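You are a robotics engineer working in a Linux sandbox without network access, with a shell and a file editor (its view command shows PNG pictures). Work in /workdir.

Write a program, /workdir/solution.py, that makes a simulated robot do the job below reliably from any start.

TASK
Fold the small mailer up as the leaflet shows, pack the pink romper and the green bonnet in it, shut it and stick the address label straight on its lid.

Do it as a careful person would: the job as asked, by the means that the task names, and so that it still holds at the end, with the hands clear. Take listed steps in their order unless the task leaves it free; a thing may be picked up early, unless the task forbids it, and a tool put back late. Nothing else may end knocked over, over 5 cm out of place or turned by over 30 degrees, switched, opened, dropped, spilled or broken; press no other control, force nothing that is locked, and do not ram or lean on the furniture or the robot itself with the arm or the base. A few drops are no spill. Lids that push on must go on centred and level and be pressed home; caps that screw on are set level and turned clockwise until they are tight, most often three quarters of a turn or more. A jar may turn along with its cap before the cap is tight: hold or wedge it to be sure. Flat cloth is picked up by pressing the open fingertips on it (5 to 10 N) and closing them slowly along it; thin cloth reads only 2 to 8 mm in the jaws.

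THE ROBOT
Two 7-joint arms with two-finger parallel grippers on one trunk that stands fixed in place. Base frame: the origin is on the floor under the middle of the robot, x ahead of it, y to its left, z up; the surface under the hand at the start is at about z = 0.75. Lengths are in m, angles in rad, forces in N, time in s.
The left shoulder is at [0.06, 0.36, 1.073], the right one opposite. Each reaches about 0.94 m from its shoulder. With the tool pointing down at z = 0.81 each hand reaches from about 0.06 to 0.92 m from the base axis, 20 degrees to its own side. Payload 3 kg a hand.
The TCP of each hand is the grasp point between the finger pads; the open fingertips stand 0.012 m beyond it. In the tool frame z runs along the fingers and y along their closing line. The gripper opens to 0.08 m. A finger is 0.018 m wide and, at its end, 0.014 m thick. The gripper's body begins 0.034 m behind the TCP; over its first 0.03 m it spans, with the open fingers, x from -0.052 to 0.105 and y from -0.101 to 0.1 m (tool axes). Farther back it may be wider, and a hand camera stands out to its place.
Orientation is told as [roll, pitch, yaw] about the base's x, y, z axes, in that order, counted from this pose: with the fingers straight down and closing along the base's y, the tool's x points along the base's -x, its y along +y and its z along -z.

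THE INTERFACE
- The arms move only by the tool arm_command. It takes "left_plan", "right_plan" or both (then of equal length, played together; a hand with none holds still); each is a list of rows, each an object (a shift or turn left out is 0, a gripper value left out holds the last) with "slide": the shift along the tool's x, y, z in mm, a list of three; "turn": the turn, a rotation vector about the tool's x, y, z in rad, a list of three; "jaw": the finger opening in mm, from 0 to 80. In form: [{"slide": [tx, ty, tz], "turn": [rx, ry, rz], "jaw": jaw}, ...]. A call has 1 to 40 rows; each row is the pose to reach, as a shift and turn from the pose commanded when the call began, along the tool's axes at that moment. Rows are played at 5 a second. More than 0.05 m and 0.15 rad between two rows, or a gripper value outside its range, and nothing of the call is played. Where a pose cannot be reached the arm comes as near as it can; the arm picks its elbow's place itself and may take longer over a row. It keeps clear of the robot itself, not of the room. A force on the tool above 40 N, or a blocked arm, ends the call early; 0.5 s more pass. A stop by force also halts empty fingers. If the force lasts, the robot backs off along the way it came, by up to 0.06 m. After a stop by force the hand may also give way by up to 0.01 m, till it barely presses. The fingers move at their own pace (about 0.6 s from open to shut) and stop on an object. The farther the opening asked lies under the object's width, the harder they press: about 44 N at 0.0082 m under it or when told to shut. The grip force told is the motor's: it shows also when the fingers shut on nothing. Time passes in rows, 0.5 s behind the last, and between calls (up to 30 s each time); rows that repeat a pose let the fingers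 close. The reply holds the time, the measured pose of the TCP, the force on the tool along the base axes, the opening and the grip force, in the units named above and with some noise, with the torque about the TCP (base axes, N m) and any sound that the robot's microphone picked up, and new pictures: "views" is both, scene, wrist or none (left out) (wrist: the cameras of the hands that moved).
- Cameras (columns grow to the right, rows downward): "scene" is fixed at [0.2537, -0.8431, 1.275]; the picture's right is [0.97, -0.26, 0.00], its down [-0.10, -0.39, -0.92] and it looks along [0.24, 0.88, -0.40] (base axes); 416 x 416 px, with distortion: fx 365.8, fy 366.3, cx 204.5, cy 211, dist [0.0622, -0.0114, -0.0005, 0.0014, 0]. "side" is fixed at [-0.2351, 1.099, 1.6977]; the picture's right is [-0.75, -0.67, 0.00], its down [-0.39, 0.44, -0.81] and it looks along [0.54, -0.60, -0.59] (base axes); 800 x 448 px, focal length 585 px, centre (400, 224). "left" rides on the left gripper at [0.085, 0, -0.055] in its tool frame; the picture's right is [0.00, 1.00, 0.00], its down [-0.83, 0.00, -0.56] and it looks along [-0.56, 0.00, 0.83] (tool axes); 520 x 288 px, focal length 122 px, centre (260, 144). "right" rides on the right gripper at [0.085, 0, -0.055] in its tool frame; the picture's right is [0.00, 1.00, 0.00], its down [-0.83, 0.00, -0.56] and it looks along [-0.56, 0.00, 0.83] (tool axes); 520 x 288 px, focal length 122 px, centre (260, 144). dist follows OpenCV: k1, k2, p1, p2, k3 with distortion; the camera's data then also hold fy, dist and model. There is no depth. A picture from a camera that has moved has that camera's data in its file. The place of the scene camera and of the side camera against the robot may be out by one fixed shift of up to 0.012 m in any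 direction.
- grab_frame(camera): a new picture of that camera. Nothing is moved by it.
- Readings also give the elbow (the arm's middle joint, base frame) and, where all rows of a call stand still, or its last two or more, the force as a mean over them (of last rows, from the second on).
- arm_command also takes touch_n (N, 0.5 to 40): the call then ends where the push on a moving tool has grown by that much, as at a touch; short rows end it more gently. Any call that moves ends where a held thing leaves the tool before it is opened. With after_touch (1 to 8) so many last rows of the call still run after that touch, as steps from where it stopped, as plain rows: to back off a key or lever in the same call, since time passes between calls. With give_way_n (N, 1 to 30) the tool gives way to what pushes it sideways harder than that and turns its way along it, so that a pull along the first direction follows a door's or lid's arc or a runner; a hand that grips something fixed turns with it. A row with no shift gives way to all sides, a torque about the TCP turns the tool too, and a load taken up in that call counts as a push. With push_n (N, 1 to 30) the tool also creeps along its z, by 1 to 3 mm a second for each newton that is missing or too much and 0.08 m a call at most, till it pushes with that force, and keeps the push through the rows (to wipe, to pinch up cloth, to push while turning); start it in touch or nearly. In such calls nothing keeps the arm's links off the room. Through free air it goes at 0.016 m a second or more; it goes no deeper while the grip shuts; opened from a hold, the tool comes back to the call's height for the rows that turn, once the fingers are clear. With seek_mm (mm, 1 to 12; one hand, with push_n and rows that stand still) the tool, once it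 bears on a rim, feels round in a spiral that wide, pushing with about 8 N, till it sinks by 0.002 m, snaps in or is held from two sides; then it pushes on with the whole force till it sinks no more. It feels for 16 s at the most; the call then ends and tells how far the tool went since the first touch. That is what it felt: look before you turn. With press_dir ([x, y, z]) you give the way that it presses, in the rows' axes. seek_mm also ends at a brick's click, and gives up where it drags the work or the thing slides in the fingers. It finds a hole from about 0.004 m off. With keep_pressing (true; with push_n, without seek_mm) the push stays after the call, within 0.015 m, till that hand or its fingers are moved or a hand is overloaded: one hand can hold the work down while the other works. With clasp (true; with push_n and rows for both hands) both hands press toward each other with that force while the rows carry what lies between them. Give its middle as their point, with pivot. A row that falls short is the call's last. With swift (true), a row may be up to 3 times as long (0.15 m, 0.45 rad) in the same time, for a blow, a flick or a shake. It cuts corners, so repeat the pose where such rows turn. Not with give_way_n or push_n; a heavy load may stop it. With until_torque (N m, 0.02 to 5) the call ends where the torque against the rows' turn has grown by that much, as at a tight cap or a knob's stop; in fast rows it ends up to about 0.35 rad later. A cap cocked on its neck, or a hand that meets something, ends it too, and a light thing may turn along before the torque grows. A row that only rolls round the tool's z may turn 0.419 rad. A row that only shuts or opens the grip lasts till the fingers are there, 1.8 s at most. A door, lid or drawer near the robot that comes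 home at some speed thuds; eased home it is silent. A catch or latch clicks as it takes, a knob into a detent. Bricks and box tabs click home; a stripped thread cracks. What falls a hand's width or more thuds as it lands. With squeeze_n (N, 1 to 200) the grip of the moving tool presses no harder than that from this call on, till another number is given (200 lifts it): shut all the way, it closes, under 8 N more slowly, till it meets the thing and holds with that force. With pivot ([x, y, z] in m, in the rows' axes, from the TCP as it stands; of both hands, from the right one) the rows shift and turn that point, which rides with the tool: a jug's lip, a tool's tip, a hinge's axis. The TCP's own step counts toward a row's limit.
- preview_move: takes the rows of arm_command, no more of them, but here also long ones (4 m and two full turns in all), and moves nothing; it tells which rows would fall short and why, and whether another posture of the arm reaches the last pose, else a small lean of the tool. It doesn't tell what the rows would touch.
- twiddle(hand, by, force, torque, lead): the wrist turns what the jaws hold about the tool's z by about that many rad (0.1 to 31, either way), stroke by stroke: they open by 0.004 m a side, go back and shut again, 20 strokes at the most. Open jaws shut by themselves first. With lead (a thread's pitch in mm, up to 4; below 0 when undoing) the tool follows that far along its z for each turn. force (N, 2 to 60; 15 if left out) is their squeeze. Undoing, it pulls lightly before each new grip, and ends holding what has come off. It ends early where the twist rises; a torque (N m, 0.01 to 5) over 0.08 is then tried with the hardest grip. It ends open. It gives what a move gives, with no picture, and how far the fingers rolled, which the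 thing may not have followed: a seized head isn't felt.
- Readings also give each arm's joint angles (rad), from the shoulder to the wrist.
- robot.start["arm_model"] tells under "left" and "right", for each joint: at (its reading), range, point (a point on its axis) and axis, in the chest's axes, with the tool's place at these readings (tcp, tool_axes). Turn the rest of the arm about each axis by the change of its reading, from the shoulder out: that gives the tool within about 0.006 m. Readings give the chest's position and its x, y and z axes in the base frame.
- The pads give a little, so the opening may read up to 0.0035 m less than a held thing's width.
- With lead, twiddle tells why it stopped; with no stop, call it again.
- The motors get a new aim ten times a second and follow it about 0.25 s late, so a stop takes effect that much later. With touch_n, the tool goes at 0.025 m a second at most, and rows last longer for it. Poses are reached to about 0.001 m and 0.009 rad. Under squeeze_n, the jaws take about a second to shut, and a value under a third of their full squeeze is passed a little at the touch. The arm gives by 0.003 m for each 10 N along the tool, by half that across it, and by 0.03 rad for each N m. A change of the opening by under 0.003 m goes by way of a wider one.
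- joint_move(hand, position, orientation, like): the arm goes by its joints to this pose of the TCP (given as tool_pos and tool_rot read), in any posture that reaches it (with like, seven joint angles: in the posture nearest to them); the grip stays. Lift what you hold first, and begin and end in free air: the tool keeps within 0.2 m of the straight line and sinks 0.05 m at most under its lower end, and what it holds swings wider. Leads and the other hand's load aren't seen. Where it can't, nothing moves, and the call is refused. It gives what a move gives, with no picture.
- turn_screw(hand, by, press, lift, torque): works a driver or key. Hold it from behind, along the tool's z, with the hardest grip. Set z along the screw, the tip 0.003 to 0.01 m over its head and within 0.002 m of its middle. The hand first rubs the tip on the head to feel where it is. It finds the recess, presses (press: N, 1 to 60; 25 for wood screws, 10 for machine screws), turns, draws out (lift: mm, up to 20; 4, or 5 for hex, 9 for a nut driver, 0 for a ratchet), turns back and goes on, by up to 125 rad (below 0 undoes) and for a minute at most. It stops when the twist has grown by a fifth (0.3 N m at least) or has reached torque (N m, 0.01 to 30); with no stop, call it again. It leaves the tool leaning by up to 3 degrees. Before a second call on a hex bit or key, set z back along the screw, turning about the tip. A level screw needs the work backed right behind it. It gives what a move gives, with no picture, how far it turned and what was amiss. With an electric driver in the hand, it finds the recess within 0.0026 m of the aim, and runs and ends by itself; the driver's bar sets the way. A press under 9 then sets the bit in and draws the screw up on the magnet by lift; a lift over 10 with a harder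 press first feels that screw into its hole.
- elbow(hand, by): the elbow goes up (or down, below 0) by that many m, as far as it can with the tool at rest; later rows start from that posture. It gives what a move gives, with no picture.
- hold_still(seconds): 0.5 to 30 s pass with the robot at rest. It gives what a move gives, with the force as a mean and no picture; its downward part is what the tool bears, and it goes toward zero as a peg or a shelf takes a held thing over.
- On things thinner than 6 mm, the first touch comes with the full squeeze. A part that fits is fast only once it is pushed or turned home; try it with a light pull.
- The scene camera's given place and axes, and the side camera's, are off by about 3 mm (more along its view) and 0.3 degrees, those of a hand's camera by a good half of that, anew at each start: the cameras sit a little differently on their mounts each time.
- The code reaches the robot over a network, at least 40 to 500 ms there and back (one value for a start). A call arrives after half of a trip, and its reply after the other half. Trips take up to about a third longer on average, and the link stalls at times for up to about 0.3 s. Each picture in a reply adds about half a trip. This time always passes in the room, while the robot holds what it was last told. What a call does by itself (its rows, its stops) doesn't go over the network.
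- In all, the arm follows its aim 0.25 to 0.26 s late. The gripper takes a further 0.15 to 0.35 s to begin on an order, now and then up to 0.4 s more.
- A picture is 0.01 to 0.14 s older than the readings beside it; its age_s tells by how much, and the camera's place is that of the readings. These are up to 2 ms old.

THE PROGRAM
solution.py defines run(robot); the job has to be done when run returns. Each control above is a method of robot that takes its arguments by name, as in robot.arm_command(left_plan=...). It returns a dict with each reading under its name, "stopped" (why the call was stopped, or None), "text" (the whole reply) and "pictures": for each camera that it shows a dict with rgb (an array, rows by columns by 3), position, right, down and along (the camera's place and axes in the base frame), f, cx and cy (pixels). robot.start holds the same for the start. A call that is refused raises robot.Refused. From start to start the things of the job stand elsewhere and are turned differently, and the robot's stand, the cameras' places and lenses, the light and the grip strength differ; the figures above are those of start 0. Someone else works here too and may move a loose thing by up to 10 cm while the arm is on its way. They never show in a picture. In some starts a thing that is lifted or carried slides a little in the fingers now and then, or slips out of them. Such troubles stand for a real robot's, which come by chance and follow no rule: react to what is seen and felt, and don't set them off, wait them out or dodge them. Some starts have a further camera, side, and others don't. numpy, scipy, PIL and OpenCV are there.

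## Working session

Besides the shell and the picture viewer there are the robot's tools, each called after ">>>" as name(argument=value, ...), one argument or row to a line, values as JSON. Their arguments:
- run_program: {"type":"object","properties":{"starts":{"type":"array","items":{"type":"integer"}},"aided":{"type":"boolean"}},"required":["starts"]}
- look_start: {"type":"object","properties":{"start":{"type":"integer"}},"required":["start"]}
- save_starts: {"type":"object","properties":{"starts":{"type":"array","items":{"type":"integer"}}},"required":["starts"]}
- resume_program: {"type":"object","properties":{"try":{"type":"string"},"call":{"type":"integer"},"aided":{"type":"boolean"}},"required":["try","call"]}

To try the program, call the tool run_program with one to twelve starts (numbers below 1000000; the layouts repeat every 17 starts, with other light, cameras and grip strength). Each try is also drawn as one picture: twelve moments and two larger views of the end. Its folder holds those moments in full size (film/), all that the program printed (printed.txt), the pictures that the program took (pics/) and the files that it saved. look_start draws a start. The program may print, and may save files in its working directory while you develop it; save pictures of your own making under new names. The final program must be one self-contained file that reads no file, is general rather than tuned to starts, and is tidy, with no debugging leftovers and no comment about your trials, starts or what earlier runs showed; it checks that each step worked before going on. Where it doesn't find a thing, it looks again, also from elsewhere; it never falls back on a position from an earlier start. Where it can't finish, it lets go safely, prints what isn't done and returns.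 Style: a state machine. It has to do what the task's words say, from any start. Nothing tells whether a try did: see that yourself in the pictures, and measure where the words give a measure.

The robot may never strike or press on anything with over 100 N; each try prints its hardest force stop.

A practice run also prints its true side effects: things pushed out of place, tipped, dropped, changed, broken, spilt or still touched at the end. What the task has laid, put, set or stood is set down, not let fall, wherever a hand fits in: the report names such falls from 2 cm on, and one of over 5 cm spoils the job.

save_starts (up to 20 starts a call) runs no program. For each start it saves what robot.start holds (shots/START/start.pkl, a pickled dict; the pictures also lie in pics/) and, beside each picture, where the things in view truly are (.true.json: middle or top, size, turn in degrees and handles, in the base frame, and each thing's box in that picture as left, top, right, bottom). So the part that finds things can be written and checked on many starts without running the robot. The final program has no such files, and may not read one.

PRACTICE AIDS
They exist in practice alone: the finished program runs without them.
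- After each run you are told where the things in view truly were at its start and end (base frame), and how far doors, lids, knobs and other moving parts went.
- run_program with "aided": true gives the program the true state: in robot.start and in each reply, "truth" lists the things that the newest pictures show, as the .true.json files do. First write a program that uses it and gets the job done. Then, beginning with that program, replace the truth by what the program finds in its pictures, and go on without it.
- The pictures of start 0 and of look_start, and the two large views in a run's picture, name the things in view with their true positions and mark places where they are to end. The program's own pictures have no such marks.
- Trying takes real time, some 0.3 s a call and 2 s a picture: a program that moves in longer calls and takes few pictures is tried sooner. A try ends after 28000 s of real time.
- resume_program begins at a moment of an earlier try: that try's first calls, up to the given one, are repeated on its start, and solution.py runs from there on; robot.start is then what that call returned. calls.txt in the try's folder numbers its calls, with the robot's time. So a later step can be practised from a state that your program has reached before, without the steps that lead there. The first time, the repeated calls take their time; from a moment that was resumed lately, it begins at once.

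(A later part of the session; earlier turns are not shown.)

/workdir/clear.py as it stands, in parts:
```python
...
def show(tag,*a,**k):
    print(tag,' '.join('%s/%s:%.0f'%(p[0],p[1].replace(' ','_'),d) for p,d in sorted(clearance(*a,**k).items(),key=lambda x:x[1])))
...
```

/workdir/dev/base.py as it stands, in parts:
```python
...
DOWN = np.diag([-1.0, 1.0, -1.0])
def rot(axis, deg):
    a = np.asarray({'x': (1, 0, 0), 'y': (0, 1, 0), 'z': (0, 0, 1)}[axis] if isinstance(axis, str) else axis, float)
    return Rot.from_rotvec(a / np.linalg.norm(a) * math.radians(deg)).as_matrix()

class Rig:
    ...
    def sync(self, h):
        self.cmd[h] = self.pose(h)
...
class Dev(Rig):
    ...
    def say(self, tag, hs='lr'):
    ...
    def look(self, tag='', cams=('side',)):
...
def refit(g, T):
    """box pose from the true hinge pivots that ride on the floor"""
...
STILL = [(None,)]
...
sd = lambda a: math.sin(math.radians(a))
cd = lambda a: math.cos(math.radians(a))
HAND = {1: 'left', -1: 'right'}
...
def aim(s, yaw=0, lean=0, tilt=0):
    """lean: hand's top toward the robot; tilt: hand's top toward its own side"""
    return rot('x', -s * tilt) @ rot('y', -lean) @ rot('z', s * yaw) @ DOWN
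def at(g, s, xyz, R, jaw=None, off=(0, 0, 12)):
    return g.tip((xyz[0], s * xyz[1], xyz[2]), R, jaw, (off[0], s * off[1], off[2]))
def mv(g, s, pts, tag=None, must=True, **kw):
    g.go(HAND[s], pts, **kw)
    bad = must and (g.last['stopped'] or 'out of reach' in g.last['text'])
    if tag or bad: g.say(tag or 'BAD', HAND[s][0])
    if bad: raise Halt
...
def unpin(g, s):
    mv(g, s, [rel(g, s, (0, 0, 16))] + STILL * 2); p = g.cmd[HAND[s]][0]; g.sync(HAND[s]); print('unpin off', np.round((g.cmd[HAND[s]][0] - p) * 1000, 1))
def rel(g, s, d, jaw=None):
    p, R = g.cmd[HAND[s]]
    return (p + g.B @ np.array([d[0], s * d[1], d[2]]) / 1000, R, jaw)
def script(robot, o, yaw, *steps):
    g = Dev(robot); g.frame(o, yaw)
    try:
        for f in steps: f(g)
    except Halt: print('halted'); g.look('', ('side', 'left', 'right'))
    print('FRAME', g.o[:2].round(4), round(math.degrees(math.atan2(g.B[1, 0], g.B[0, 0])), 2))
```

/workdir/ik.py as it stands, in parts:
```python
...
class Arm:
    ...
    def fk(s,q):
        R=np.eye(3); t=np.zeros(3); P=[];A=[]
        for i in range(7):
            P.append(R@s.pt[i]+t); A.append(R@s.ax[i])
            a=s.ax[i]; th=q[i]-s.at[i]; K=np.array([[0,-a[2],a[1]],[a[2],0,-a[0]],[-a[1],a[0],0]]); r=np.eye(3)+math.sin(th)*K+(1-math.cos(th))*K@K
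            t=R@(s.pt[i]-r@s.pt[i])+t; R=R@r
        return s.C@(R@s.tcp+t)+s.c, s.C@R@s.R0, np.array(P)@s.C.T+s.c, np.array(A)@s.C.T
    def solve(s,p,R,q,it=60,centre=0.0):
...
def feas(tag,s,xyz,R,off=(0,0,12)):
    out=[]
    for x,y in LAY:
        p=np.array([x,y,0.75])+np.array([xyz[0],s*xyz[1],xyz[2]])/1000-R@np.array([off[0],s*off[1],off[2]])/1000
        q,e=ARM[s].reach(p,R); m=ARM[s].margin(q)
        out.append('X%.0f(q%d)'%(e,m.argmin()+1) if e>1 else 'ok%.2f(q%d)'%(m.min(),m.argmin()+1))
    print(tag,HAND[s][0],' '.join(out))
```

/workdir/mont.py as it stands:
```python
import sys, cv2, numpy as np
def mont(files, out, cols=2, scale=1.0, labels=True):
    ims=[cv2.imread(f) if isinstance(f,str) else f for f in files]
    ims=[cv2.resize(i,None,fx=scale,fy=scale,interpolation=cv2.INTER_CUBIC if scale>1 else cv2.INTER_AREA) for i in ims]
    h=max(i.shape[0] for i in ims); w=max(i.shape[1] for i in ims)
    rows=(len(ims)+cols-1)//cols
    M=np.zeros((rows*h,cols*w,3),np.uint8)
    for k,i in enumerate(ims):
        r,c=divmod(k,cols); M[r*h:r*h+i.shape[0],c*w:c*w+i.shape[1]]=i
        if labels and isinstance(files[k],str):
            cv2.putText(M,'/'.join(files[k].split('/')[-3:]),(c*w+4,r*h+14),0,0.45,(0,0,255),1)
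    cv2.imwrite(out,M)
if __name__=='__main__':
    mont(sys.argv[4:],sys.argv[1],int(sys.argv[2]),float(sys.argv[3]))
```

```bash
cd /workdir && cat >> dev/steps.py <<'E'

def ear_point(w, th, r, e, s, gap=0):
    """outer face of an ear; w=+1 back wall, -1 front wall"""
    n=s*sd(e)-(1.25+gap)*cd(e); y=100+s*cd(e)+(1.25+gap)*sd(e)
    return (w*(48.5+r*cd(th)-n*sd(th)), y, 1.25+r*sd(th)+n*cd(th))
def front_ear_path(s, th=72):
    R=aim(s,0,20)
    far=lambda e,d,q=35,gap=0: (ear_point(-1,th+d,27,e,q,gap),R,0,(-9,-15,12))
    near=lambda e,d,q=30: (ear_point(-1,th+d,27,e,q),R,0,(9,-15,12))
    return [far(0,0,35,14),far(0,0,35,3),far(5,12),far(15,22),far(35,18),far(55,10),far(75,3,36),far(90,0,42),near(105,-3,26),near(120,-6,26),near(135,-8,26)]
def back_ear_path1(s, th=76):
    R=aim(s,90,0,40)
    p=lambda e,d,q=35,gap=0: (ear_point(1,th+d,26,e,q,gap),R,80,(9,-41,12))
    return [p(0,0,62,10),p(0,0,35,10),p(0,0,35,2),p(5,12),p(15,22),p(35,18),p(50,12),p(62,9)]
def back_ear_path2(s, th=76):
    R=aim(s,0,20)
    near=lambda e,d,q=35,gap=0: (ear_point(1,th+d,27,e,q,gap),R,0,(9,-15,12))
    far=lambda e,d,q=30: (ear_point(1,th+d,27,e,q),R,0,(-9,-15,12))
    return [near(28,0,56,10),near(28,0,36,10),near(35,3),near(55,8),near(75,3,36),near(90,0,42),far(105,-3,26),far(120,-6,26),far(135,-8,26)]
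def shift(p,d): return ((p[0][0]+d[0],p[0][1]+d[1],p[0][2]+d[2]),)+p[1:]
def ears(g, s=-1, thb=76, thf=72):
    A=lambda P: [at(g,s,*p) for p in P]; cams=(HAND[s],'scene')
    P=front_ear_path(s,thf)
    mv(g,s,A([shift(P[0],(60,60,240)),shift(P[0],(-10,0,70)),P[0]]),'f0')
    mv(g,s,A(P[1:4])+STILL*2,'f15',step=0.008); g.look('',cams[:1])
    mv(g,s,A(P[4:])+STILL*2,'f135',step=0.008); g.look('',cams)
    mv(g,s,A([shift(P[-1],(10,25,0)),shift(P[-1],(10,50,20)),shift(P[-1],(10,70,100))]),step=0.025)
    P=back_ear_path1(s,thb)
    mv(g,s,A([shift(P[0],(-20,20,90)),shift(P[0],(0,10,30)),P[0],P[1]]),'b0'); g.look('',cams[:1])
    mv(g,s,A(P[2:5])+STILL*2,'b15',step=0.008); g.look('',cams)
    mv(g,s,A(P[5:])+STILL*2,'b62',step=0.008); g.look('',cams)
    mv(g,s,A([shift(P[-1],(10,25,5)),shift(P[-1],(10,50,25)),shift(P[-1],(-10,60,90))]),step=0.025)
    P=back_ear_path2(s,thb)
    mv(g,s,A([shift(P[0],(-20,15,80)),shift(P[0],(-5,10,30)),P[0],P[1]]),'c0'); g.look('',cams[:1])
    mv(g,s,A(P[2:])+STILL*2,'c135',step=0.008); g.look('',cams)
    mv(g,s,A([shift(P[-1],(-10,25,0)),shift(P[-1],(-15,50,20)),shift(P[-1],(-25,70,100))]),step=0.025); g.look('rest',cams)
E
cat > t3.py <<'E'
exec(open('ik.py').read()); exec(open('dev/steps.py').read())
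FE=[('feeder',(-60,-460,0),(190,-275,77))]
s=-1
def chk(tag,P,angs):
    for p,a in zip(P,angs):
        show('%s %s'%(tag,np.round(p[0])),(p[0][0],s*p[0][1],p[0][2]),p[1],p[2],a,off=(p[3][0],s*p[3][1],p[3][2]),lim=9,boxes=FE)
A=lambda f,b,fe,be: {'front':f,'back':b,'right front ear':fe,'right back ear':be}
chk('F',front_ear_path(s),[A(72+d,76,e,0) for e,d in ((0,0),(0,0),(5,12),(15,22),(35,18),(55,10),(75,3),(90,0),(105,-3),(120,-6),(135,-8))])
chk('B1',back_ear_path1(s),[A(72,76+d,72,e) for e,d in ((0,0),(0,0),(0,0),(5,12),(15,22),(35,18),(50,12),(62,9))])
chk('B2',back_ear_path2(s),[A(72,76+d,72,e) for e,d in ((28,0),(28,0),(35,3),(55,8),(75,3),(90,0),(105,-3),(120,-6),(135,-8))])
for s in (1,-1):
  for t,P in (('F',front_ear_path(s)),('B1',back_ear_path1(s)),('B2',back_ear_path2(s))):
    for p in (P[0],P[-1]): feas(t,s,p[0],p[1],p[3])
E
python3 t3.py
```

```text
F [-71. 135.  22.] 
F [-61. 135.  26.] fin+/right_front_ear:3 tip+/right_front_ear:3 fin-/right_front_ear:7 tip-/right_front_ear:7 palm/front:8
F [-50. 135.  28.] tip+/right_front_ear:0 fin+/right_front_ear:3 tip-/right_front_ear:6 fin-/right_front_ear:7 palm/front:8
F [-39. 134.  28.] tip+/right_front_ear:0 fin+/right_front_ear:6 tip-/right_front_ear:7 palm/front:8
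F [-29. 129.  28.] tip+/right_front_ear:0 fin+/right_front_ear:3 palm/front:4 palm/right_front_ear:6
F [-25. 121.  32.] fin+/right_front_ear:0 tip+/right_front_ear:0 palm/front:3 palm/right_front_ear:5
F [-22. 111.  36.] tip+/right_front_ear:0 fin+/right_front_ear:0 palm/front:5 palm/right_front_ear:8
F [-17. 101.  40.] tip+/right_front_ear:0 fin+/right_front_ear:0
F [-34.  94.  36.] fin+/right_front_ear:0 tip+/right_front_ear:0
F [-38.  88.  35.] tip+/right_front_ear:0 fin+/right_front_ear:0
F [-43.  82.  34.] fin+/right_front_ear:0 tip+/right_front_ear:0
B1 [ 66. 162.  24.] pilot/feeder:0 l7/feeder:3 blk/feeder:8 palm/feeder:12
B1 [ 66. 135.  24.] pilot/feeder:0 fin+/right_back_ear:6 tip+/right_back_ear:6
B1 [ 58. 135.  26.] pilot/feeder:0 tip+/right_back_ear:0 fin+/right_back_ear:1
B1 [ 48. 135.  27.] pilot/feeder:0 tip+/right_back_ear:0 fin+/right_back_ear:1
B1 [ 37. 134.  26.] pilot/feeder:0 tip+/right_back_ear:0 fin+/right_back_ear:4
B1 [ 28. 129.  26.] pilot/feeder:0 tip+/right_back_ear:0 fin+/right_back_ear:6
B1 [ 23. 123.  28.] tip+/right_back_ear:0 pilot/feeder:2 fin+/right_back_ear:7
B1 [ 21. 118.  30.] tip+/right_back_ear:0 pilot/feeder:8 fin+/right_back_ear:8
B2 [ 39. 155.  31.] blk/right_wing:4 palm/feeder:4
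B2 [ 48. 137.  29.] blk/right_wing:0 fin+/right_back_ear:0 tip+/right_back_ear:2 palm/lid:7 palm/right_wing:7
B2 [ 35. 129.  31.] blk/right_wing:0 tip+/right_back_ear:0 fin+/right_back_ear:0 tip-/right_back_ear:8 fin-/right_back_ear:8
B2 [ 24. 121.  31.] blk/right_wing:0 tip+/right_back_ear:0 fin+/right_back_ear:0
B2 [ 20. 111.  34.] tip+/right_back_ear:0 fin+/right_back_ear:0 blk/right_wing:9
B2 [ 14. 101.  38.] tip+/right_back_ear:0 fin+/right_back_ear:0
B2 [32. 94. 35.] fin+/right_back_ear:0 tip+/right_back_ear:0
B2 [36. 88. 35.] tip+/right_back_ear:0 fin+/right_back_ear:3 cam/front:7
B2 [41. 82. 34.] tip+/right_back_ear:0 cam/front:2 cam/right_front_ear:5 fin+/right_back_ear:8
F l ok0.03(q4) ok0.18(q4) ok0.27(q4) ok0.32(q7) ok0.39(q7)
F l ok0.07(q4) ok0.26(q7) ok0.29(q7) ok0.40(q7) ok0.60(q7)
B1 l ok0.13(q4) ok0.47(q4) ok0.61(q4) ok0.80(q4) ok0.88(q4)
B1 l ok0.03(q4) ok0.47(q4) ok0.56(q4) ok0.76(q4) ok0.80(q4)
B2 l ok0.06(q4) ok0.32(q7) ok0.43(q7) ok0.66(q6) ok0.63(q6)
B2 l X5(q4) ok0.18(q7) ok0.38(q7) ok0.68(q7) ok0.71(q6)
F r ok0.13(q4) X31(q4) ok0.14(q7) ok0.29(q4) ok0.21(q6)
F r ok0.19(q7) ok0.06(q4) ok0.28(q4) ok0.25(q6) ok0.48(q6)
B1 r ok0.37(q4) ok0.27(q4) ok0.53(q4) ok0.67(q4) ok0.82(q4)
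B1 r ok0.38(q4) ok0.16(q4) ok0.43(q4) ok0.54(q4) ok0.70(q4)
B2 r ok0.26(q4) ok0.21(q4) ok0.26(q6) ok0.36(q6) ok0.49(q6)
B2 r ok0.30(q7) ok0.14(q7) ok0.05(q7) ok0.39(q6) ok0.55(q6)
```

```bash
cd /workdir && python3 - <<'E'
s=open('dev/steps.py').read()
a=s.index('def front_ear_path'); b=s.index('def shift')
s=s[:a]+'''def front_ear_path(s, th=72):
    R=aim(s,0,0)
    far=lambda e,d,q=35,gap=0: (ear_point(-1,th+d,29,e,q,gap),R,0,(-9,-15,12))
    near=lambda e,d,q=30: (ear_point(-1,th+d,29,e,q),R,0,(9,-15,12))
    return [far(0,0,35,26),far(0,0,35,12),far(5,14),far(15,22),far(35,18),far(55,12),far(75,6,36),far(90,3,42),near(105,0,26),near(120,-3,26),near(130,-5,26)]
def back_ear_path1(s, th=76):
    R=aim(s,90,0,31)
    p=lambda e,d,q=35,gap=0: (ear_point(1,th+d,26,e,q,gap),R,80,(9,-41,12))
    return [p(0,0,48,14),p(0,0,35,14),p(0,0,35,4),p(5,12),p(15,22),p(35,18,36),p(45,14,38),p(54,11,40)]
def back_ear_path2(s, th=76):
    R=aim(s,0,15)
    near=lambda e,d,q=35,gap=0: (ear_point(1,th+d,34,e,q,gap),R,60,(9,-45,12))
    far=lambda e,d,q=30: (ear_point(1,th+d,32,e,q),R,60,(-9,-45,12))
    return [near(25,0,54,10),near(25,0,36,10),near(35,3),near(55,8),near(75,3,36),near(90,0,42),far(105,-3,26),far(120,-6,26),far(130,-8,26)]
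'''+s[b:]
open('dev/steps.py','w').write(s)
s=open('t3.py').read()
s=s.replace('(5,12),(15,22),(35,18),(55,10),(75,3),(90,0),(105,-3),(120,-6),(135,-8)','(5,14),(15,22),(35,18),(55,12),(75,6),(90,3),(105,0),(120,-3),(130,-5)').replace('(50,12),(62,9)','(45,14),(54,11)').replace('(28,0),(28,0)','(25,0),(25,0)').replace('(135,-8)','(130,-8)')
s=s.replace("lim=9,boxes=FE","lim=9,boxes=FE,skip=('right front ear',) if tag=='F' else ('right back ear',)")
open('t3.py','w').write(s)
E
python3 t3.py
```

```text
F [-83. 135.  20.] palm/front:5
F [-70. 135.  25.] palm/front:7
F [-49. 135.  30.] 
F [-39. 134.  30.] 
F [-29. 129.  30.] 
F [-24. 121.  33.] 
F [-21. 111.  37.] 
F [-15. 101.  40.] 
F [-33.  94.  37.] 
F [-37.  88.  37.] 
F [-41.  84.  36.] 
B1 [ 70. 148.  23.] pilot/feeder:0
B1 [ 70. 135.  23.] pilot/feeder:0
B1 [ 60. 135.  25.] pilot/feeder:3
B1 [ 48. 135.  27.] pilot/feeder:5
B1 [ 37. 134.  26.] pilot/feeder:3
B1 [ 27. 130.  26.] pilot/feeder:8
B1 [ 23. 128.  27.] pilot/feeder:13
B1 [ 18. 125.  29.] palm/right_wing:8
B2 [ 44. 154.  37.] palm/feeder:2 palm/right_wing:8
B2 [ 52. 137.  35.] palm/feeder:0 palm/lid:1 palm/right_wing:1 fin+/right_wing:8
B2 [ 36. 129.  38.] palm/feeder:3 blk/right_wing:9
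B2 [ 24. 121.  38.] blk/right_wing:1 palm/feeder:8
B2 [ 21. 111.  41.] blk/right_wing:2
B2 [ 16. 101.  44.] 
B2 [34. 94. 39.] 
B2 [38. 88. 39.] 
B2 [41. 84. 39.] 
F l X2(q3) ok0.25(q4) ok0.30(q4) ok0.53(q4) ok0.56(q4)
F l ok0.04(q4) ok0.46(q4) ok0.54(q4) ok0.79(q4) ok0.82(q4)
B1 l ok0.13(q4) ok0.54(q4) ok0.63(q4) ok0.82(q4) ok0.89(q4)
B1 l ok0.03(q4) ok0.50(q4) ok0.55(q4) ok0.73(q4) ok0.77(q4)
B2 l ok0.13(q4) ok0.33(q7) ok0.51(q4) ok0.71(q4) ok0.72(q6)
B2 l ok0.04(q7) ok0.29(q7) ok0.58(q4) ok0.79(q4) ok0.77(q6)
F r ok0.17(q4) ok0.03(q4) ok0.12(q4) ok0.21(q4) ok0.40(q4)
F r ok0.37(q4) ok0.03(q4) ok0.34(q4) ok0.42(q4) ok0.64(q4)
B1 r ok0.45(q4) ok0.26(q4) ok0.53(q4) ok0.65(q4) ok0.81(q4)
B1 r ok0.42(q4) ok0.15(q4) ok0.41(q4) ok0.51(q4) ok0.67(q4)
B2 r ok0.08(q7) ok0.12(q4) ok0.37(q4) ok0.46(q4) ok0.63(q6)
B2 r ok0.16(q7) ok0.13(q4) ok0.42(q4) ok0.47(q4) ok0.65(q6)
```

```bash
cd /workdir && cat > dev/e9.py <<'E'
def run(robot):
    script(robot,(0.4351,-0.047),-3.7,ears)
E
cat dev/base.py dev/steps.py dev/e9.py > solution.py
```

```text
(no output)
```

>>> resume_program(
  try="024_start9",
  call=49,
  aided=true,
)

```text
start 9: the program ran to its end; ended at 90 s after 7 calls; force stops 1, the hardest at 40 N; side effects: order box left inner is still touched; order box right front ear is still touched; picture: runs/025_start9/film.png
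truly, at the start (base frame, m): small mailer middle [0.488, -0.049, 0.751], turned -91.0 degrees; pink romper middle [0.526, 0.274, 0.758], turned 7.0 degrees; small mailer inside top [0.492, -0.049, 0.753], turned -91.0 degrees; green bonnet middle [0.495, 0.393, 0.759], turned 9.0 degrees; address label middle [0.458, -0.452, 0.825], turned -81.0 degrees; small mailer left inner wall middle [0.492, 0.158, 0.751], turned to -0.0 degrees (shut 90.0, open 0.0); small mailer left wall top middle [0.491, 0.123, 0.751], turned to -0.0 degrees (shut 90.0, open 0.0); small mailer left outer wall middle [0.49, 0.087, 0.751], turned to -0.0 degrees (shut 90.0, open 0.0); small mailer left back ear middle [0.57, 0.071, 0.751], turned to 0.0 degrees (shut 90.0, open 0.0); small mailer right back ear middle [0.565, -0.171, 0.751], turned to 0.0 degrees (shut 90.0, open 0.0); small mailer right lid wing middle [0.646, -0.167, 0.751], turned to 0.0 degrees (shut 90.0, open 0.0); small mailer left front ear middle [0.411, 0.074, 0.751], turned to -0.0 degrees (shut 90.0, open 0.0); small mailer right wall top middle [0.485, -0.221, 0.751], turned to -0.0 degrees (shut 90.0, open 0.0); small mailer right inner wall middle [0.484, -0.256, 0.751], turned to -0.0 degrees (shut 90.0, open 0.0); small mailer right outer wall middle [0.485, -0.185, 0.751], turned to -0.0 degrees (shut 90.0, open 0.0); small mailer left lid wing middle [0.65, 0.064, 0.751], turned to 0.0 degrees (shut 90.0, open 0.0)
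truly, at the end (base frame, m): small mailer middle [0.466, -0.038, 0.751], turned -85.0 degrees; pink romper middle [0.526, 0.274, 0.758], turned 7.0 degrees; small mailer inside top [0.47, -0.038, 0.753], turned -85.0 degrees; address label middle [0.458, -0.452, 0.825], turned -81.0 degrees; small mailer left inner wall middle [0.447, 0.168, 0.751], turned to 0.3 degrees (shut 90.0, open 0.0); small mailer left wall top middle [0.45, 0.133, 0.752], turned to -0.3 degrees (shut 90.0, open 0.0); small mailer right front ear middle [0.427, -0.163, 0.783], turned to 14.5 degrees (shut 90.0, open 0.0); small mailer left outer wall middle [0.453, 0.097, 0.752], turned to 0.0 degrees (shut 90.0, open 0.0); small mailer left front ear middle [0.399, 0.077, 0.782], turned to -1.1 degrees (shut 90.0, open 0.0); small mailer right outer wall middle [0.479, -0.174, 0.752], turned to 0.0 degrees (shut 90.0, open 0.0); small mailer left back ear middle [0.513, 0.088, 0.781], turned to -1.2 degrees (shut 90.0, open 0.0); small mailer right wall top middle [0.483, -0.209, 0.752], turned to 0.9 degrees (shut 90.0, open 0.0); small mailer front wall middle [0.411, -0.044, 0.783], turned to 76.6 degrees (shut 90.0, open 0.0); small mailer right inner wall middle [0.486, -0.244, 0.753], turned to 1.1 degrees (shut 90.0, open 0.0); small mailer right back ear middle [0.536, -0.153, 0.781], turned to -1.2 degrees (shut 90.0, open 0.0); small mailer left lid wing middle [0.537, 0.085, 0.858], turned to 0.1 degrees (shut 90.0, open 0.0)
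truly, parts that move: small mailer left inner wall turns from 90 (shut) to 0 (open) degrees: -0 at the start, -0.3 to 1 on the way, 0.3 at the end; small mailer left wall top turns from 90 (shut) to 0 (open) degrees: -0 at the start, -0.7 to 0.4 on the way, -0.3 at the end; small mailer left outer wall turns from 90 (shut) to 0 (open) degrees: -0 at the start, -1.7 to 0.1 on the way, 0 at the end; small mailer left back ear turns from 90 (shut) to 0 (open) degrees: 0 at the start, -2.6 to 0.1 on the way, -1.2 at the end; small mailer right back ear turns from 90 (shut) to 0 (open) degrees: 0 at the start, -1.2 to 0.3 on the way, -1.2 at the end; small mailer right lid wing turns from 90 (shut) to 0 (open) degrees: 0 at the start, 0 to 0.4 on the way, 0.3 at the end; small mailer left front ear turns from 90 (shut) to 0 (open) degrees: -0 at the start, -3.2 to -0 on the way, -1.1 at the end; small mailer right wall top turns from 90 (shut) to 0 (open) degrees: -0 at the start, -0 to 0.9 on the way, 0.9 at the end
f0 t=83 r(-94.1 -150.2 20.0) F(0.4 0.5 -0.3) w0.2 g20
f15 t=86 r(-49.1 -149.4 28.9) F(-1.5 -0.7 -0.3) w0.2 g20
  LOOK  lbe=-1 lfe=-1 liw=1 rbe=-1 rfe=10 box[1.0, 0.0, 2.0] yaw-4 tilt0
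f135 t=89 r(-25.0 -119.3 39.5) F(0.2 -0.2 0.4) w0.2 g20 STOP row 10 (left hand): the force on the tool passed its limit at 40 N (the readings are from after the stop); the commande
halted
  LOOK  fw=77 lbe=-1 lfe=-1 rbe=-1 rfe=14 riw=1 rwt=1 box[30.0, 11.0, 1.0] yaw5 tilt0
FRAME [ 0.4351 -0.047 ] -3.7
```

```bash
cd /workdir && cat runs/025_start9/log.txt | cut -c1-420 | tail -50; tail -12 runs/025_start9/calls.txt; tail -5 runs/024_start9/calls.txt; ls runs/025_start9/film
```

```text
right joints allow a turn about the tool's z of: [2.269, -5.236]
chest position: [-0.0004, -0.0001, 1.0731]
chest axes: [[1.0, 0.0, 0.0004], [0.0, 1.0, 0.0002], [-0.0004, -0.0002, 1.0]]
## f15
t: 85.7
left_tool_pos: [0.4458, 0.1468, 0.7666]
left_tool_rot: [0.002, -0.259, -1.602]
left_wrist_force: [-2.2, -0.1, 20.4]
left_mean force: [-2.48, -0.26, 20.52]
left_still pressing with: 20
left_wrist_torque: [0.15, 0.13, 0.04]
left_width: 0.0659
left_finger_force: 0.6
left_joint angles: [2.845, -0.525, -2.557, 2.587, -0.452, 0.063, -0.935]
left_elbow: [0.2813, 0.3812, 1.3091]
right_tool_pos: [0.3765, -0.1929, 0.7909]
right_tool_rot: [-0.001, 0.0, -0.059]
right_wrist_force: [-1.5, -0.6, -0.3]
right_mean force: [-1.12, -0.67, 0.5]
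right_wrist_torque: [0.01, -0.03, 0.0]
right_width: 0.0002
right_finger_force: 20.3
right_joint angles: [0.253, 0.192, 0.169, 2.82, -0.251, 0.138, 0.728]
right_elbow: [0.1896, -0.3114, 1.3673]
right joints allow a turn about the tool's z of: [2.443, -5.061]
chest position: [-0.0004, -0.0, 1.0731]
chest axes: [[1.0, 0.0, 0.0004], [0.0, 1.0, 0.0001], [-0.0004, -0.0001, 1.0]]
## f135
t: 88.7
left_tool_pos: [0.4486, 0.1529, 0.7672]
left_tool_rot: [0.0, -0.248, -1.592]
left_wrist_force: [0.8, 1.2, 0.1]
left_wrist_torque: [-0.08, 0.01, 0.01]
left_width: 0.0659
left_finger_force: 0.0
left_joint angles: [2.841, -0.517, -2.562, 2.587, -0.45, 0.072, -0.932]
left_elbow: [0.2811, 0.3834, 1.3133]
right_tool_pos: [0.4025, -0.1644, 0.8015]
right_tool_rot: [-0.002, 0.002, -0.08]
right_wrist_force: [0.2, -0.2, 0.4]
right_wrist_torque: [-0.03, -0.06, 0.0]
right_width: 0.0002
right_finger_force: 19.9
right_joint angles: [0.262, 0.208, 0.211, 2.721, -0.197, 0.225, 0.742]
right_elbow: [0.1953, -0.3047, 1.3681]
right joints allow a turn about the tool's z of: [2.269, -5.061]
chest position: [0.0001, 0.0004, 1.0731]
chest axes: [[1.0, 0.0001, 0.0], [-0.0001, 1.0, -0.0002], [0.0, 0.0002, 1.0]]
stops so far: 1, the hardest at 40 N
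stopped in row 10 (left hand): the force on the tool passed its limit at 40 N (the readings are from after the stop); the commanded pose is now the measured one
45 76.0 s grab_frame
46 77.7 s arm_command
47 77.9 s grab_frame
48 78.2 s grab_frame
49 79.8 s arm_command
50 83.0 s arm_command
51 85.7 s arm_command
52 85.8 s grab_frame
53 88.7 s arm_command
54 88.9 s grab_frame
55 89.3 s grab_frame
56 89.6 s grab_frame
50 80.1 s grab_frame
51 80.4 s grab_frame
52 84.2 s arm_command
53 84.5 s grab_frame
54 84.8 s grab_frame
00_0s.png
01_8s.png
02_22s.png
03_29s.png
04_35s.png
05_42s.png
06_57s.png
07_64s.png
08_71s.png
09_78s.png
10_89s.png
11_90s.png
```

View /workdir/runs/025_start9/film.png

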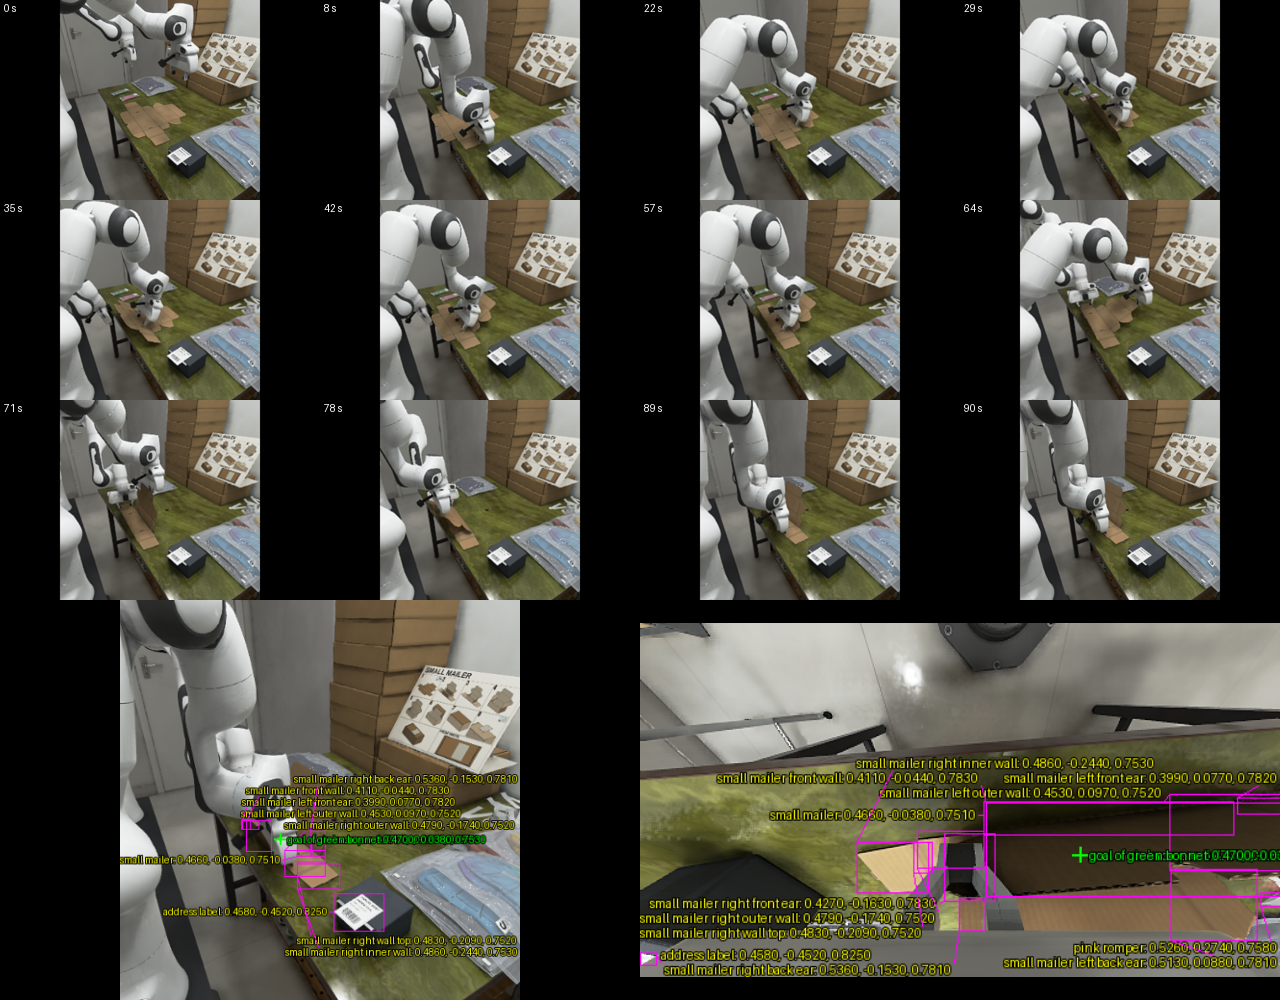

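```bash
cd /workdir
cat >> dev/steps.py <<'E'

def home(g, s, xyz=None, R=None):
    h=HAND[s]; p,R,_=at(g,s,xyz or (0,260,260),aim(s) if R is None else R)
    g.last=g.robot.joint_move(hand=h,position=p.round(4).tolist(),orientation=Rot.from_matrix(R@DOWN).as_euler('xyz').round(4).tolist(),like=[-0.4*s,0.2,0,2.3,0,0.6,-0.4*s])
    g.sync(h); print('home',h,g.last['t'],g.last[h+'_joint angles'])
def wall_grip(g, s, th, r=38, y=70, tilt=20, jaw=None, d=(0,0,0)):
    R=rot('y',th-90)@aim(s,-90,0,tilt)
    return at(g,s,(-48.5-r*cd(th)+d[0],y+(r-38)*math.tan(math.radians(tilt))+d[1],1.25+r*sd(th)+d[2]),R,jaw)
def grip(g, s, th=72, y=70):
    mv(g,s,[wall_grip(g,s,th,130,y,jaw=36),wall_grip(g,s,th,75,y)]); mv(g,s,[wall_grip(g,s,th,38,y)]+STILL,step=0.015)
    mv(g,s,[(None,None,0)]+STILL*2,'gripped')
    mv(g,s,[wall_grip(g,s,th,38,y,d=(0,0,-3))]+STILL*2,'pressed',step=0.002)
def release(g, s, th=72, y=70):
    mv(g,s,[wall_grip(g,s,th,38,y),(None,None,30)]); mv(g,s,[wall_grip(g,s,th,80,y),wall_grip(g,s,th,150,y)],step=0.03)
def g1(g):
    unpin(g,1); mv(g,1,[rel(g,1,(0,20,150))]); home(g,1); refit(g,g.look('',('left','scene')))
    grip(g,1); ears(g,-1); g.say('end')
E
sed -i 's/script(robot,(0.4351,-0.047),-3.7,ears)/script(robot,(0.4351,-0.047),-3.7,g1)/' dev/e9.py
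python3 - <<'E'
s=open('/workdir/dev/steps.py').read()
s=s.replace("return [far(0,0,35,26),far(0,0,35,12),far(5,14),far(15,22),far(35,18),far(55,12),far(75,6,36),far(90,3,42),near(105,0,26),near(120,-3,26),near(130,-5,26)]",
"return [far(0,0,35,14),far(0,0,35,3),far(5,0),far(15,0),far(35,0),far(55,0),far(75,0,36),far(90,0,42),near(105,0,26),near(120,0,26),near(130,0,26)]").replace("R=aim(s,0,0)\n    far","R=aim(s,0,18)\n    far")
s=s.replace("shift(P[0],(60,60,240)),","shift(P[0],(60,100,240)),")
open('/workdir/dev/steps.py','w').write(s)
E
cat dev/base.py dev/steps.py dev/e9.py > solution.py
```

```text
(no output)
```

>>> resume_program(
  try="024_start9",
  call=54,
  aided=true,
)

```text
start 9: the program ran to its end; ended at 111 s after 16 calls; force stops 0; side effects: order box front is still touched; order box right front ear is still touched; picture: runs/026_start9/film.png
truly, at the start (base frame, m): small mailer middle [0.488, -0.049, 0.751], turned -91.0 degrees; pink romper middle [0.526, 0.274, 0.758], turned 7.0 degrees; small mailer inside top [0.492, -0.049, 0.753], turned -91.0 degrees; green bonnet middle [0.495, 0.393, 0.759], turned 9.0 degrees; address label middle [0.458, -0.452, 0.825], turned -81.0 degrees; small mailer left inner wall middle [0.492, 0.158, 0.751], turned to -0.0 degrees (shut 90.0, open 0.0); small mailer left wall top middle [0.491, 0.123, 0.751], turned to -0.0 degrees (shut 90.0, open 0.0); small mailer left outer wall middle [0.49, 0.087, 0.751], turned to -0.0 degrees (shut 90.0, open 0.0); small mailer left back ear middle [0.57, 0.071, 0.751], turned to 0.0 degrees (shut 90.0, open 0.0); small mailer right back ear middle [0.565, -0.171, 0.751], turned to 0.0 degrees (shut 90.0, open 0.0); small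 mailer right lid wing middle [0.646, -0.167, 0.751], turned to 0.0 degrees (shut 90.0, open 0.0); small mailer left front ear middle [0.411, 0.074, 0.751], turned to -0.0 degrees (shut 90.0, open 0.0); small mailer right wall top middle [0.485, -0.221, 0.751], turned to -0.0 degrees (shut 90.0, open 0.0); small mailer right inner wall middle [0.484, -0.256, 0.751], turned to -0.0 degrees (shut 90.0, open 0.0); small mailer right outer wall middle [0.485, -0.185, 0.751], turned to -0.0 degrees (shut 90.0, open 0.0); small mailer left lid wing middle [0.65, 0.064, 0.751], turned to 0.0 degrees (shut 90.0, open 0.0)
truly, at the end (base frame, m): small mailer middle [0.437, -0.045, 0.752], turned -93.0 degrees; pink romper middle [0.526, 0.274, 0.758], turned 7.0 degrees; small mailer inside top [0.441, -0.046, 0.753], turned -93.0 degrees; green bonnet middle [0.495, 0.393, 0.759], turned 9.0 degrees; address label middle [0.458, -0.452, 0.825], turned -81.0 degrees; small mailer right front ear middle [0.388, -0.157, 0.786], turned to 48.4 degrees (shut 90.0, open 0.0); small mailer left front ear middle [0.384, 0.078, 0.781], turned to -1.1 degrees (shut 90.0, open 0.0); small mailer right outer wall middle [0.43, -0.181, 0.752], turned to 0.0 degrees (shut 90.0, open 0.0); small mailer right wall top middle [0.428, -0.217, 0.752], turned to -0.0 degrees (shut 90.0, open 0.0); small mailer front wall middle [0.378, -0.043, 0.782], turned to 71.5 degrees (shut 90.0, open 0.0); small mailer right inner wall middle [0.426, -0.252, 0.752], turned to 0.0 degrees (shut 90.0, open 0.0); small mailer left outer wall middle [0.443, 0.09, 0.752], turned to 0.3 degrees (shut 90.0, open 0.0); small mailer right back ear middle [0.488, -0.169, 0.781], turned to -1.2 degrees (shut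 90.0, open 0.0); small mailer left back ear middle [0.5, 0.073, 0.781], turned to -1.2 degrees (shut 90.0, open 0.0); small mailer back wall middle [0.494, -0.048, 0.783], turned to 74.6 degrees (shut 90.0, open 0.0); small mailer right lid wing middle [0.508, -0.165, 0.859], turned to 0.3 degrees (shut 90.0, open 0.0)
truly, parts that move: small mailer left inner wall turns from 90 (shut) to 0 (open) degrees: -0 at the start, -0 to 0.7 on the way, 0.5 at the end; small mailer left wall top turns from 90 (shut) to 0 (open) degrees: -0 at the start, -0.6 to -0 on the way, -0.5 at the end; small mailer left outer wall turns from 90 (shut) to 0 (open) degrees: -0 at the start, -0 to 0.3 on the way, 0.3 at the end; small mailer left back ear turns from 90 (shut) to 0 (open) degrees: 0 at the start, -3 to 0 on the way, -1.2 at the end; small mailer right back ear turns from 90 (shut) to 0 (open) degrees: 0 at the start, -1.2 to 0 on the way, -1.2 at the end; small mailer right lid wing turns from 90 (shut) to 0 (open) degrees: 0 at the start, 0 to 0.3 on the way, 0.3 at the end; small mailer left front ear turns from 90 (shut) to 0 (open) degrees: -0 at the start, -1.1 to -0 on the way, -1.1 at the end; small mailer right wall top turns from 90 (shut) to 0 (open) degrees: -0 at the start, -0 to -0 on the way, -0 at the end
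unpin off [-0.3  0.6 -6.8]
home left 91.6 [-0.075, -0.36, 0.426, 2.553, 0.183, 0.923, 0.15]
  LOOK  bw=76 lbe=-1 lfe=-1 l=1 rbe=-1 tf=2 box[-0.0, -0.0, 1.0] yaw-4 tilt0
  frame 0.4349 -0.0468 -3.8 n=5
gripped t=99 l(-60.8 69.2 37.9) F(-0.0 0.7 1.0) w2.9 g39
pressed t=101 l(-60.9 69.3 37.9) F(-0.5 -1.9 6.3) w2.9 g39
f0 t=106 r(-80.6 -150.6 19.8) F(0.1 -0.2 1.9) w0.0 g19
f15 t=108 r(-57.9 -150.0 26.7) F(-1.5 0.6 0.2) w0.0 g20
  LOOK  bw=75 fw=72 lbe=-1 lfe=-1 rbe=-1 rfe=13 box[1.0, 1.0, 2.0] yaw-3 tilt0
SHORT ['right hand out of reach, approached as far as the arm can: row 4 (row 4: the arm would meet the other arm; short by 0.005 m and 0.0 rad)']
f135 t=110 r(-42.2 -140.0 32.7) F(-1.3 -1.1 0.4) w0.0 g20
halted
  LOOK  bw=75 fw=72 lbe=-1 lfe=-1 rbe=-1 rfe=48 box[2.0, 2.0, 2.0] yaw-3 tilt0
FRAME [ 0.4349 -0.0468] -3.75
```

```bash
cd /workdir && grep -E "^##|joint angles|elbow|tool_pos|tool_rot" runs/026_start9/log.txt | tail -18; ls runs/026_start9/pics | tail -4; python3 -c "
from mont import mont
import glob
f=sorted(glob.glob('runs/026_start9/pics/*side.png'))[-1]; mont([f],'v/a.png',1,1.3)"; cat runs/026_start9/calls.txt | tail -18 | tr '\n' ';'
```

```text
## f15
left_tool_pos: [0.3759, 0.0307, 0.7985]
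left_tool_rot: [0.332, -0.326, -1.74]
left_joint angles: [1.532, 0.442, -0.552, 2.421, 2.251, 0.201, -2.831]
left_elbow: [0.1123, 0.1615, 1.329]
right_tool_pos: [0.3636, -0.1924, 0.7881]
right_tool_rot: [0.002, -0.314, -0.064]
right_joint angles: [-0.885, -0.969, 2.011, 2.766, 1.941, 0.572, -0.529]
right_elbow: [-0.0585, -0.0972, 1.2236]
## f135
left_tool_pos: [0.3761, 0.0308, 0.7982]
left_tool_rot: [0.332, -0.326, -1.74]
left_joint angles: [1.532, 0.442, -0.552, 2.423, 2.253, 0.201, -2.833]
left_elbow: [0.1123, 0.1615, 1.329]
right_tool_pos: [0.3799, -0.1835, 0.7941]
right_tool_rot: [0.003, -0.314, -0.064]
right_joint angles: [-0.75, -1.328, 1.937, 2.763, 1.946, 0.915, -0.368]
right_elbow: [-0.1141, -0.093, 1.1165]
087_left.json
087_left.png
088_right.json
088_right.png
53 84.5 s grab_frame;54 84.8 s grab_frame;55 86.2 s arm_command;56 87.8 s arm_command;57 91.6 s joint_move;58 91.8 s grab_frame;59 92.1 s grab_frame;60 96.2 s arm_command;61 97.7 s arm_command;62 99.4 s arm_command;63 101.0 s arm_command;64 105.5 s arm_command;65 107.8 s arm_command;66 108.1 s grab_frame;67 110.3 s arm_command;68 110.5 s grab_frame;69 110.8 s grab_frame;70 111.2 s grab_frame;
```

View /workdir/v/a.png

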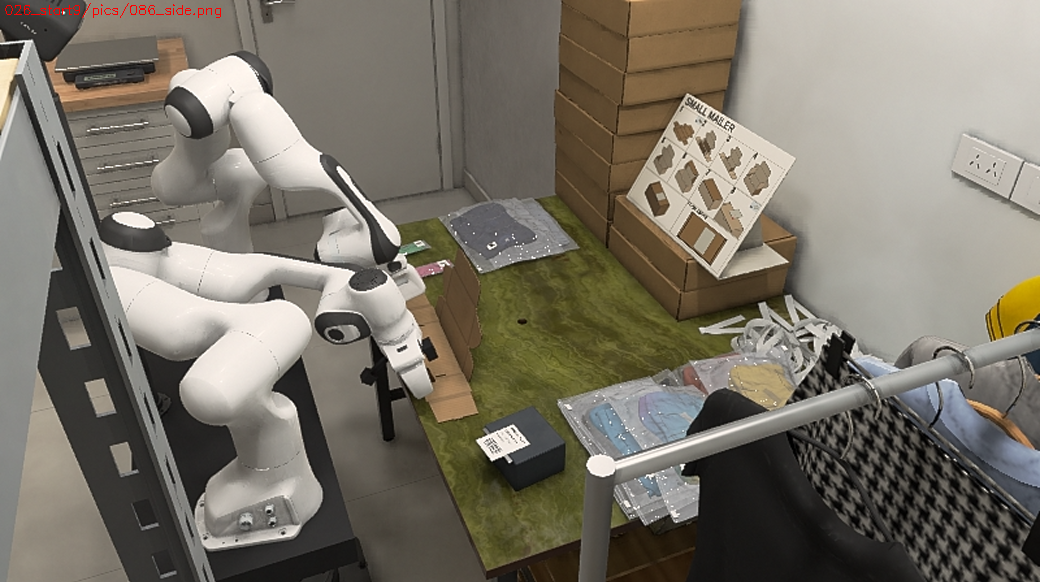

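```bash
cd /workdir
cat > t2.py <<'E'
exec(open('ik.py').read()); exec(open('dev/steps.py').read())
np.set_printoptions(precision=2,suppress=True,linewidth=150)
for s in (1,-1):
  a=ARM[s]
  for q1 in (0.3,0.7,1.0):
    q=np.array([q1*s,0.6,-(q1+0.5)*s,2.3,0.5*s,1.0,-0.3*s])
    q,e=a.solve(np.array([0.47,0.2*s,0.98]),aim(s),q); print(s,q,round(e,1),a.fk(q)[2][3])
    for tag,p,R in (('grip',(0.40,0.02*s,0.8),rot('y',-18)@aim(s,-90,0,20)),('ear',(0.40,0.1*s,0.8),aim(s,0,18)),('b1',(0.47,0.15*s,0.8),aim(s,90,0,31))):
        x,Rx,_,_=a.fk(q); rv=Rot.from_matrix(R@Rx.T).as_rotvec(); u=q
        for k in np.linspace(0.05,1,20): u,e=a.solve(x+(np.array(p)-x)*k,Rot.from_rotvec(rv*k).as_matrix()@Rx,u,15)
        print('     ',tag,u,round(e,1),a.fk(u)[2][3])
E
python3 t2.py
```

```text
1 [ 2.09  0.94 -1.8   2.46  0.99  1.22 -0.34] 0.0 [0.01 0.11 1.28]
      grip [ 2.18  0.97 -1.15  2.47  2.09  0.69 -2.2 ] 0.0 [-0.04  0.09  1.22]
      ear [ 2.27  1.11 -1.19  2.57  1.72  0.68 -0.3 ] 0.0 [-0.07  0.08  1.19]
      b1 [ 1.63  0.87 -1.21  2.47  1.78  1.21  0.71] 0.0 [0.12 0.09 1.25]
1 [ 2.11  0.88 -1.81  2.47  0.94  1.18 -0.32] 0.0 [0.01 0.12 1.29]
      grip [ 2.12  0.88 -1.1   2.46  2.08  0.61 -2.26] 0.0 [-0.02  0.09  1.25]
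      ear [ 2.23  1.03 -1.17  2.57  1.7   0.61 -0.31] 0.0 [-0.06  0.09  1.21]
      b1 [ 1.61  0.83 -1.19  2.47  1.76  1.16  0.7 ] 0.0 [0.13 0.1  1.26]
1 [ 2.08  0.95 -1.8   2.46  1.    1.24 -0.35] 0.1 [0.01 0.11 1.27]
      grip [ 2.19  1.   -1.16  2.48  2.09  0.71 -2.19] 0.0 [-0.04  0.09  1.22]
      ear [ 2.28  1.12 -1.2   2.57  1.73  0.69 -0.3 ] 0.0 [-0.07  0.08  1.18]
      b1 [ 1.64  0.89 -1.22  2.47  1.79  1.22  0.71] 0.0 [0.12 0.09 1.25]
-1 [-0.64 -0.35  1.02  2.53  0.4   0.85  0.07] 0.0 [ 0.05 -0.26  1.38]
      grip [-0.08  0.55  0.65  2.35 -2.2   0.16  0.98] 0.0 [ 0.28 -0.33  1.31]
      ear [-1.72 -0.38  2.59  2.71  0.5  -0.11  0.43] 0.0 [ 0.13 -0.18  1.34]
      b1 [-0.65  0.6   0.98  2.58  0.5   0.09  1.28] 0.0 [ 0.27 -0.44  1.31]
-1 [-1.69  0.39  2.06  2.52 -0.46  0.86  0.71] 0.0 [ 0.12 -0.45  1.38]
      grip [-1.68 -0.47  2.64  2.35  2.19  0.17 -2.74] 0.0 [ 0.12 -0.16  1.32]
      ear [-1.71 -0.38  2.51  2.74  0.12 -0.12  0.73] 0.0 [ 0.13 -0.19  1.34]
      b1 [-0.68  0.62  0.99  2.59  0.35  0.07  1.4 ] 0.0 [ 0.27 -0.45  1.3 ]
-1 [-1.62  0.44  2.    2.52 -0.52  0.89  0.76] 0.0 [ 0.13 -0.47  1.37]
      grip [-0.13  0.57  0.7   2.36 -2.18  0.19  0.93] 0.0 [ 0.29 -0.34  1.31]
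      ear [-1.72 -0.38  2.54  2.73  0.24 -0.12  0.64] 0.0 [ 0.13 -0.19  1.34]
      b1 [-0.71  0.64  0.98  2.6   0.19  0.06  1.52] 0.0 [ 0.28 -0.46  1.3 ]
```

```bash
cd /workdir && cat >> ik.py <<'E'
def swivel(a,q):
    _,_,P,_=a.fk(q); S,E,W=P[0],P[3],P[4]; u=(W-S)/np.linalg.norm(W-S); up=np.array([0,0,1.])-u*u[2]; up/=np.linalg.norm(up); out=np.cross(up,u)*(1 if a.h=='left' else -1)
    return math.degrees(math.atan2((E-S)@out,(E-S)@up))
def solve_sw(a,p,R,sw,q=None):
    q=np.array([-1.0,0.6,1.5,2.3,-0.6,1.0,0.3]) if q is None else q.copy()
    for k in range(60):
        x,Rx,P,A=a.fk(q); s0=swivel(a,q); e=np.r_[p-x,0.3*Rot.from_matrix(R@Rx.T).as_rotvec(),0.2*math.radians(sw-s0)]
        if np.linalg.norm(e)<1e-4: break
        J=np.vstack([np.cross(A,x-P).T,0.3*A.T,[0.2*math.radians(swivel(a,q+1e-4*d)-s0)/1e-4 for d in np.eye(7)]])
        dq=J.T@np.linalg.solve(J@J.T+1e-5*np.eye(7),e); q=np.clip(q+dq*min(1,0.25/np.abs(dq).max()),a.rng[:,0]+.02,a.rng[:,1]-.02)
    return q,np.linalg.norm(e)*1000
E
cat > t2.py <<'E'
exec(open('ik.py').read()); exec(open('dev/steps.py').read())
np.set_printoptions(precision=2,suppress=True,linewidth=150)
s=1; a=ARM[s]
for sw in (30,45,60):
    q,e=solve_sw(a,np.array([0.50,0.2*s,0.95]),aim(s),sw); print(sw,q,round(e,1),a.fk(q)[2][3])
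    for x in (0.38,0.5):
      for tag,p,R in (('grip',(x,0.02*s,0.8),rot('y',-18)@aim(s,-90,0,15)),('ear',(x,0.1*s,0.8),aim(s,0,18)),('b1',(x+.1,0.15*s,0.8),aim(s,90,0,31))):
        x0,Rx,_,_=a.fk(q); rv=Rot.from_matrix(R@Rx.T).as_rotvec(); u=q
        for k in np.linspace(0.05,1,10): u,e=solve_sw(a,x0+(np.array(p)-x0)*k,Rot.from_rotvec(rv*k).as_matrix()@Rx,sw,u)
        print('     ',x,tag,u,round(e,1),a.fk(u)[2][3])
E
python3 t2.py
```

```text
30 [-1.31  0.51  1.66  2.44 -0.69  0.88  0.84] 0.1 [0.18 0.48 1.35]
      0.38 grip [-0.34  0.65  0.94  2.46 -1.96  0.41  0.68] 0.0 [0.3  0.37 1.3 ]
      0.38 ear [-0.58  0.58  1.1   2.61 -1.72  0.63  2.01] 0.0 [0.27 0.41 1.32]
      0.38 b1 [-0.68  0.63  0.97  2.57  0.3   0.09  1.43] 0.0 [0.28 0.45 1.3 ]
      0.5 grip [-0.3   0.75  0.8   2.21 -1.7   0.33  0.27] 0.0 [0.32 0.38 1.27]
      0.5 ear [-0.47  0.67  0.91  2.34 -1.58  0.59  1.71] 0.0 [0.3  0.41 1.29]
      0.5 b1 [-0.53  0.76  0.79  2.18  0.09  0.32  1.58] 0.0 [0.31 0.44 1.26]
45 [-1.26  0.77  1.65  2.41 -0.92  1.05  1.  ] 0.0 [0.2  0.54 1.31]
      0.38 grip [-0.55  0.87  1.12  2.49 -1.98  0.63  0.55] 0.0 [0.32 0.43 1.25]
      0.38 ear [-0.74  0.82  1.24  2.62 -1.8   0.86  1.96] 0.0 [0.3  0.47 1.27]
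      0.38 b1 [-0.94  0.92  0.99  2.49 -0.99  0.23  2.06] 104.7 [0.28 0.54 1.23]
      0.5 grip [-0.51  0.94  1.02  2.22 -1.79  0.55  0.21] 0.0 [0.34 0.43 1.22]
      0.5 ear [-0.66  0.89  1.12  2.34 -1.7   0.81  1.7 ] 0.0 [0.32 0.47 1.24]
      0.5 b1 [-0.76  0.99  0.96  2.15 -0.6   0.39  2.06] 2.1 [0.32 0.51 1.21]
60 [-1.23  1.02  1.67  2.38 -1.11  1.24  1.11] 0.0 [0.23 0.58 1.25]
      0.38 grip [-0.67  1.11  1.22  2.52 -2.03  0.84  0.44] 0.0 [0.34 0.48 1.19]
      0.38 ear [-0.84  1.07  1.31  2.64 -1.88  1.09  1.9 ] 0.0 [0.31 0.52 1.21]
      0.38 b1 [-1.09  1.16  1.1   2.44 -1.31  0.46  2.06] 159.9 [0.27 0.6  1.16]
      0.5 grip [-0.64  1.16  1.17  2.24 -1.88  0.76  0.14] 0.0 [0.35 0.48 1.17]
      0.5 ear [-0.78  1.12  1.24  2.35 -1.81  1.03  1.65] 0.0 [0.33 0.51 1.19]
      0.5 b1 [-0.91  1.22  1.1   2.1  -1.    0.56  2.06] 75.6 [0.31 0.56 1.15]
```

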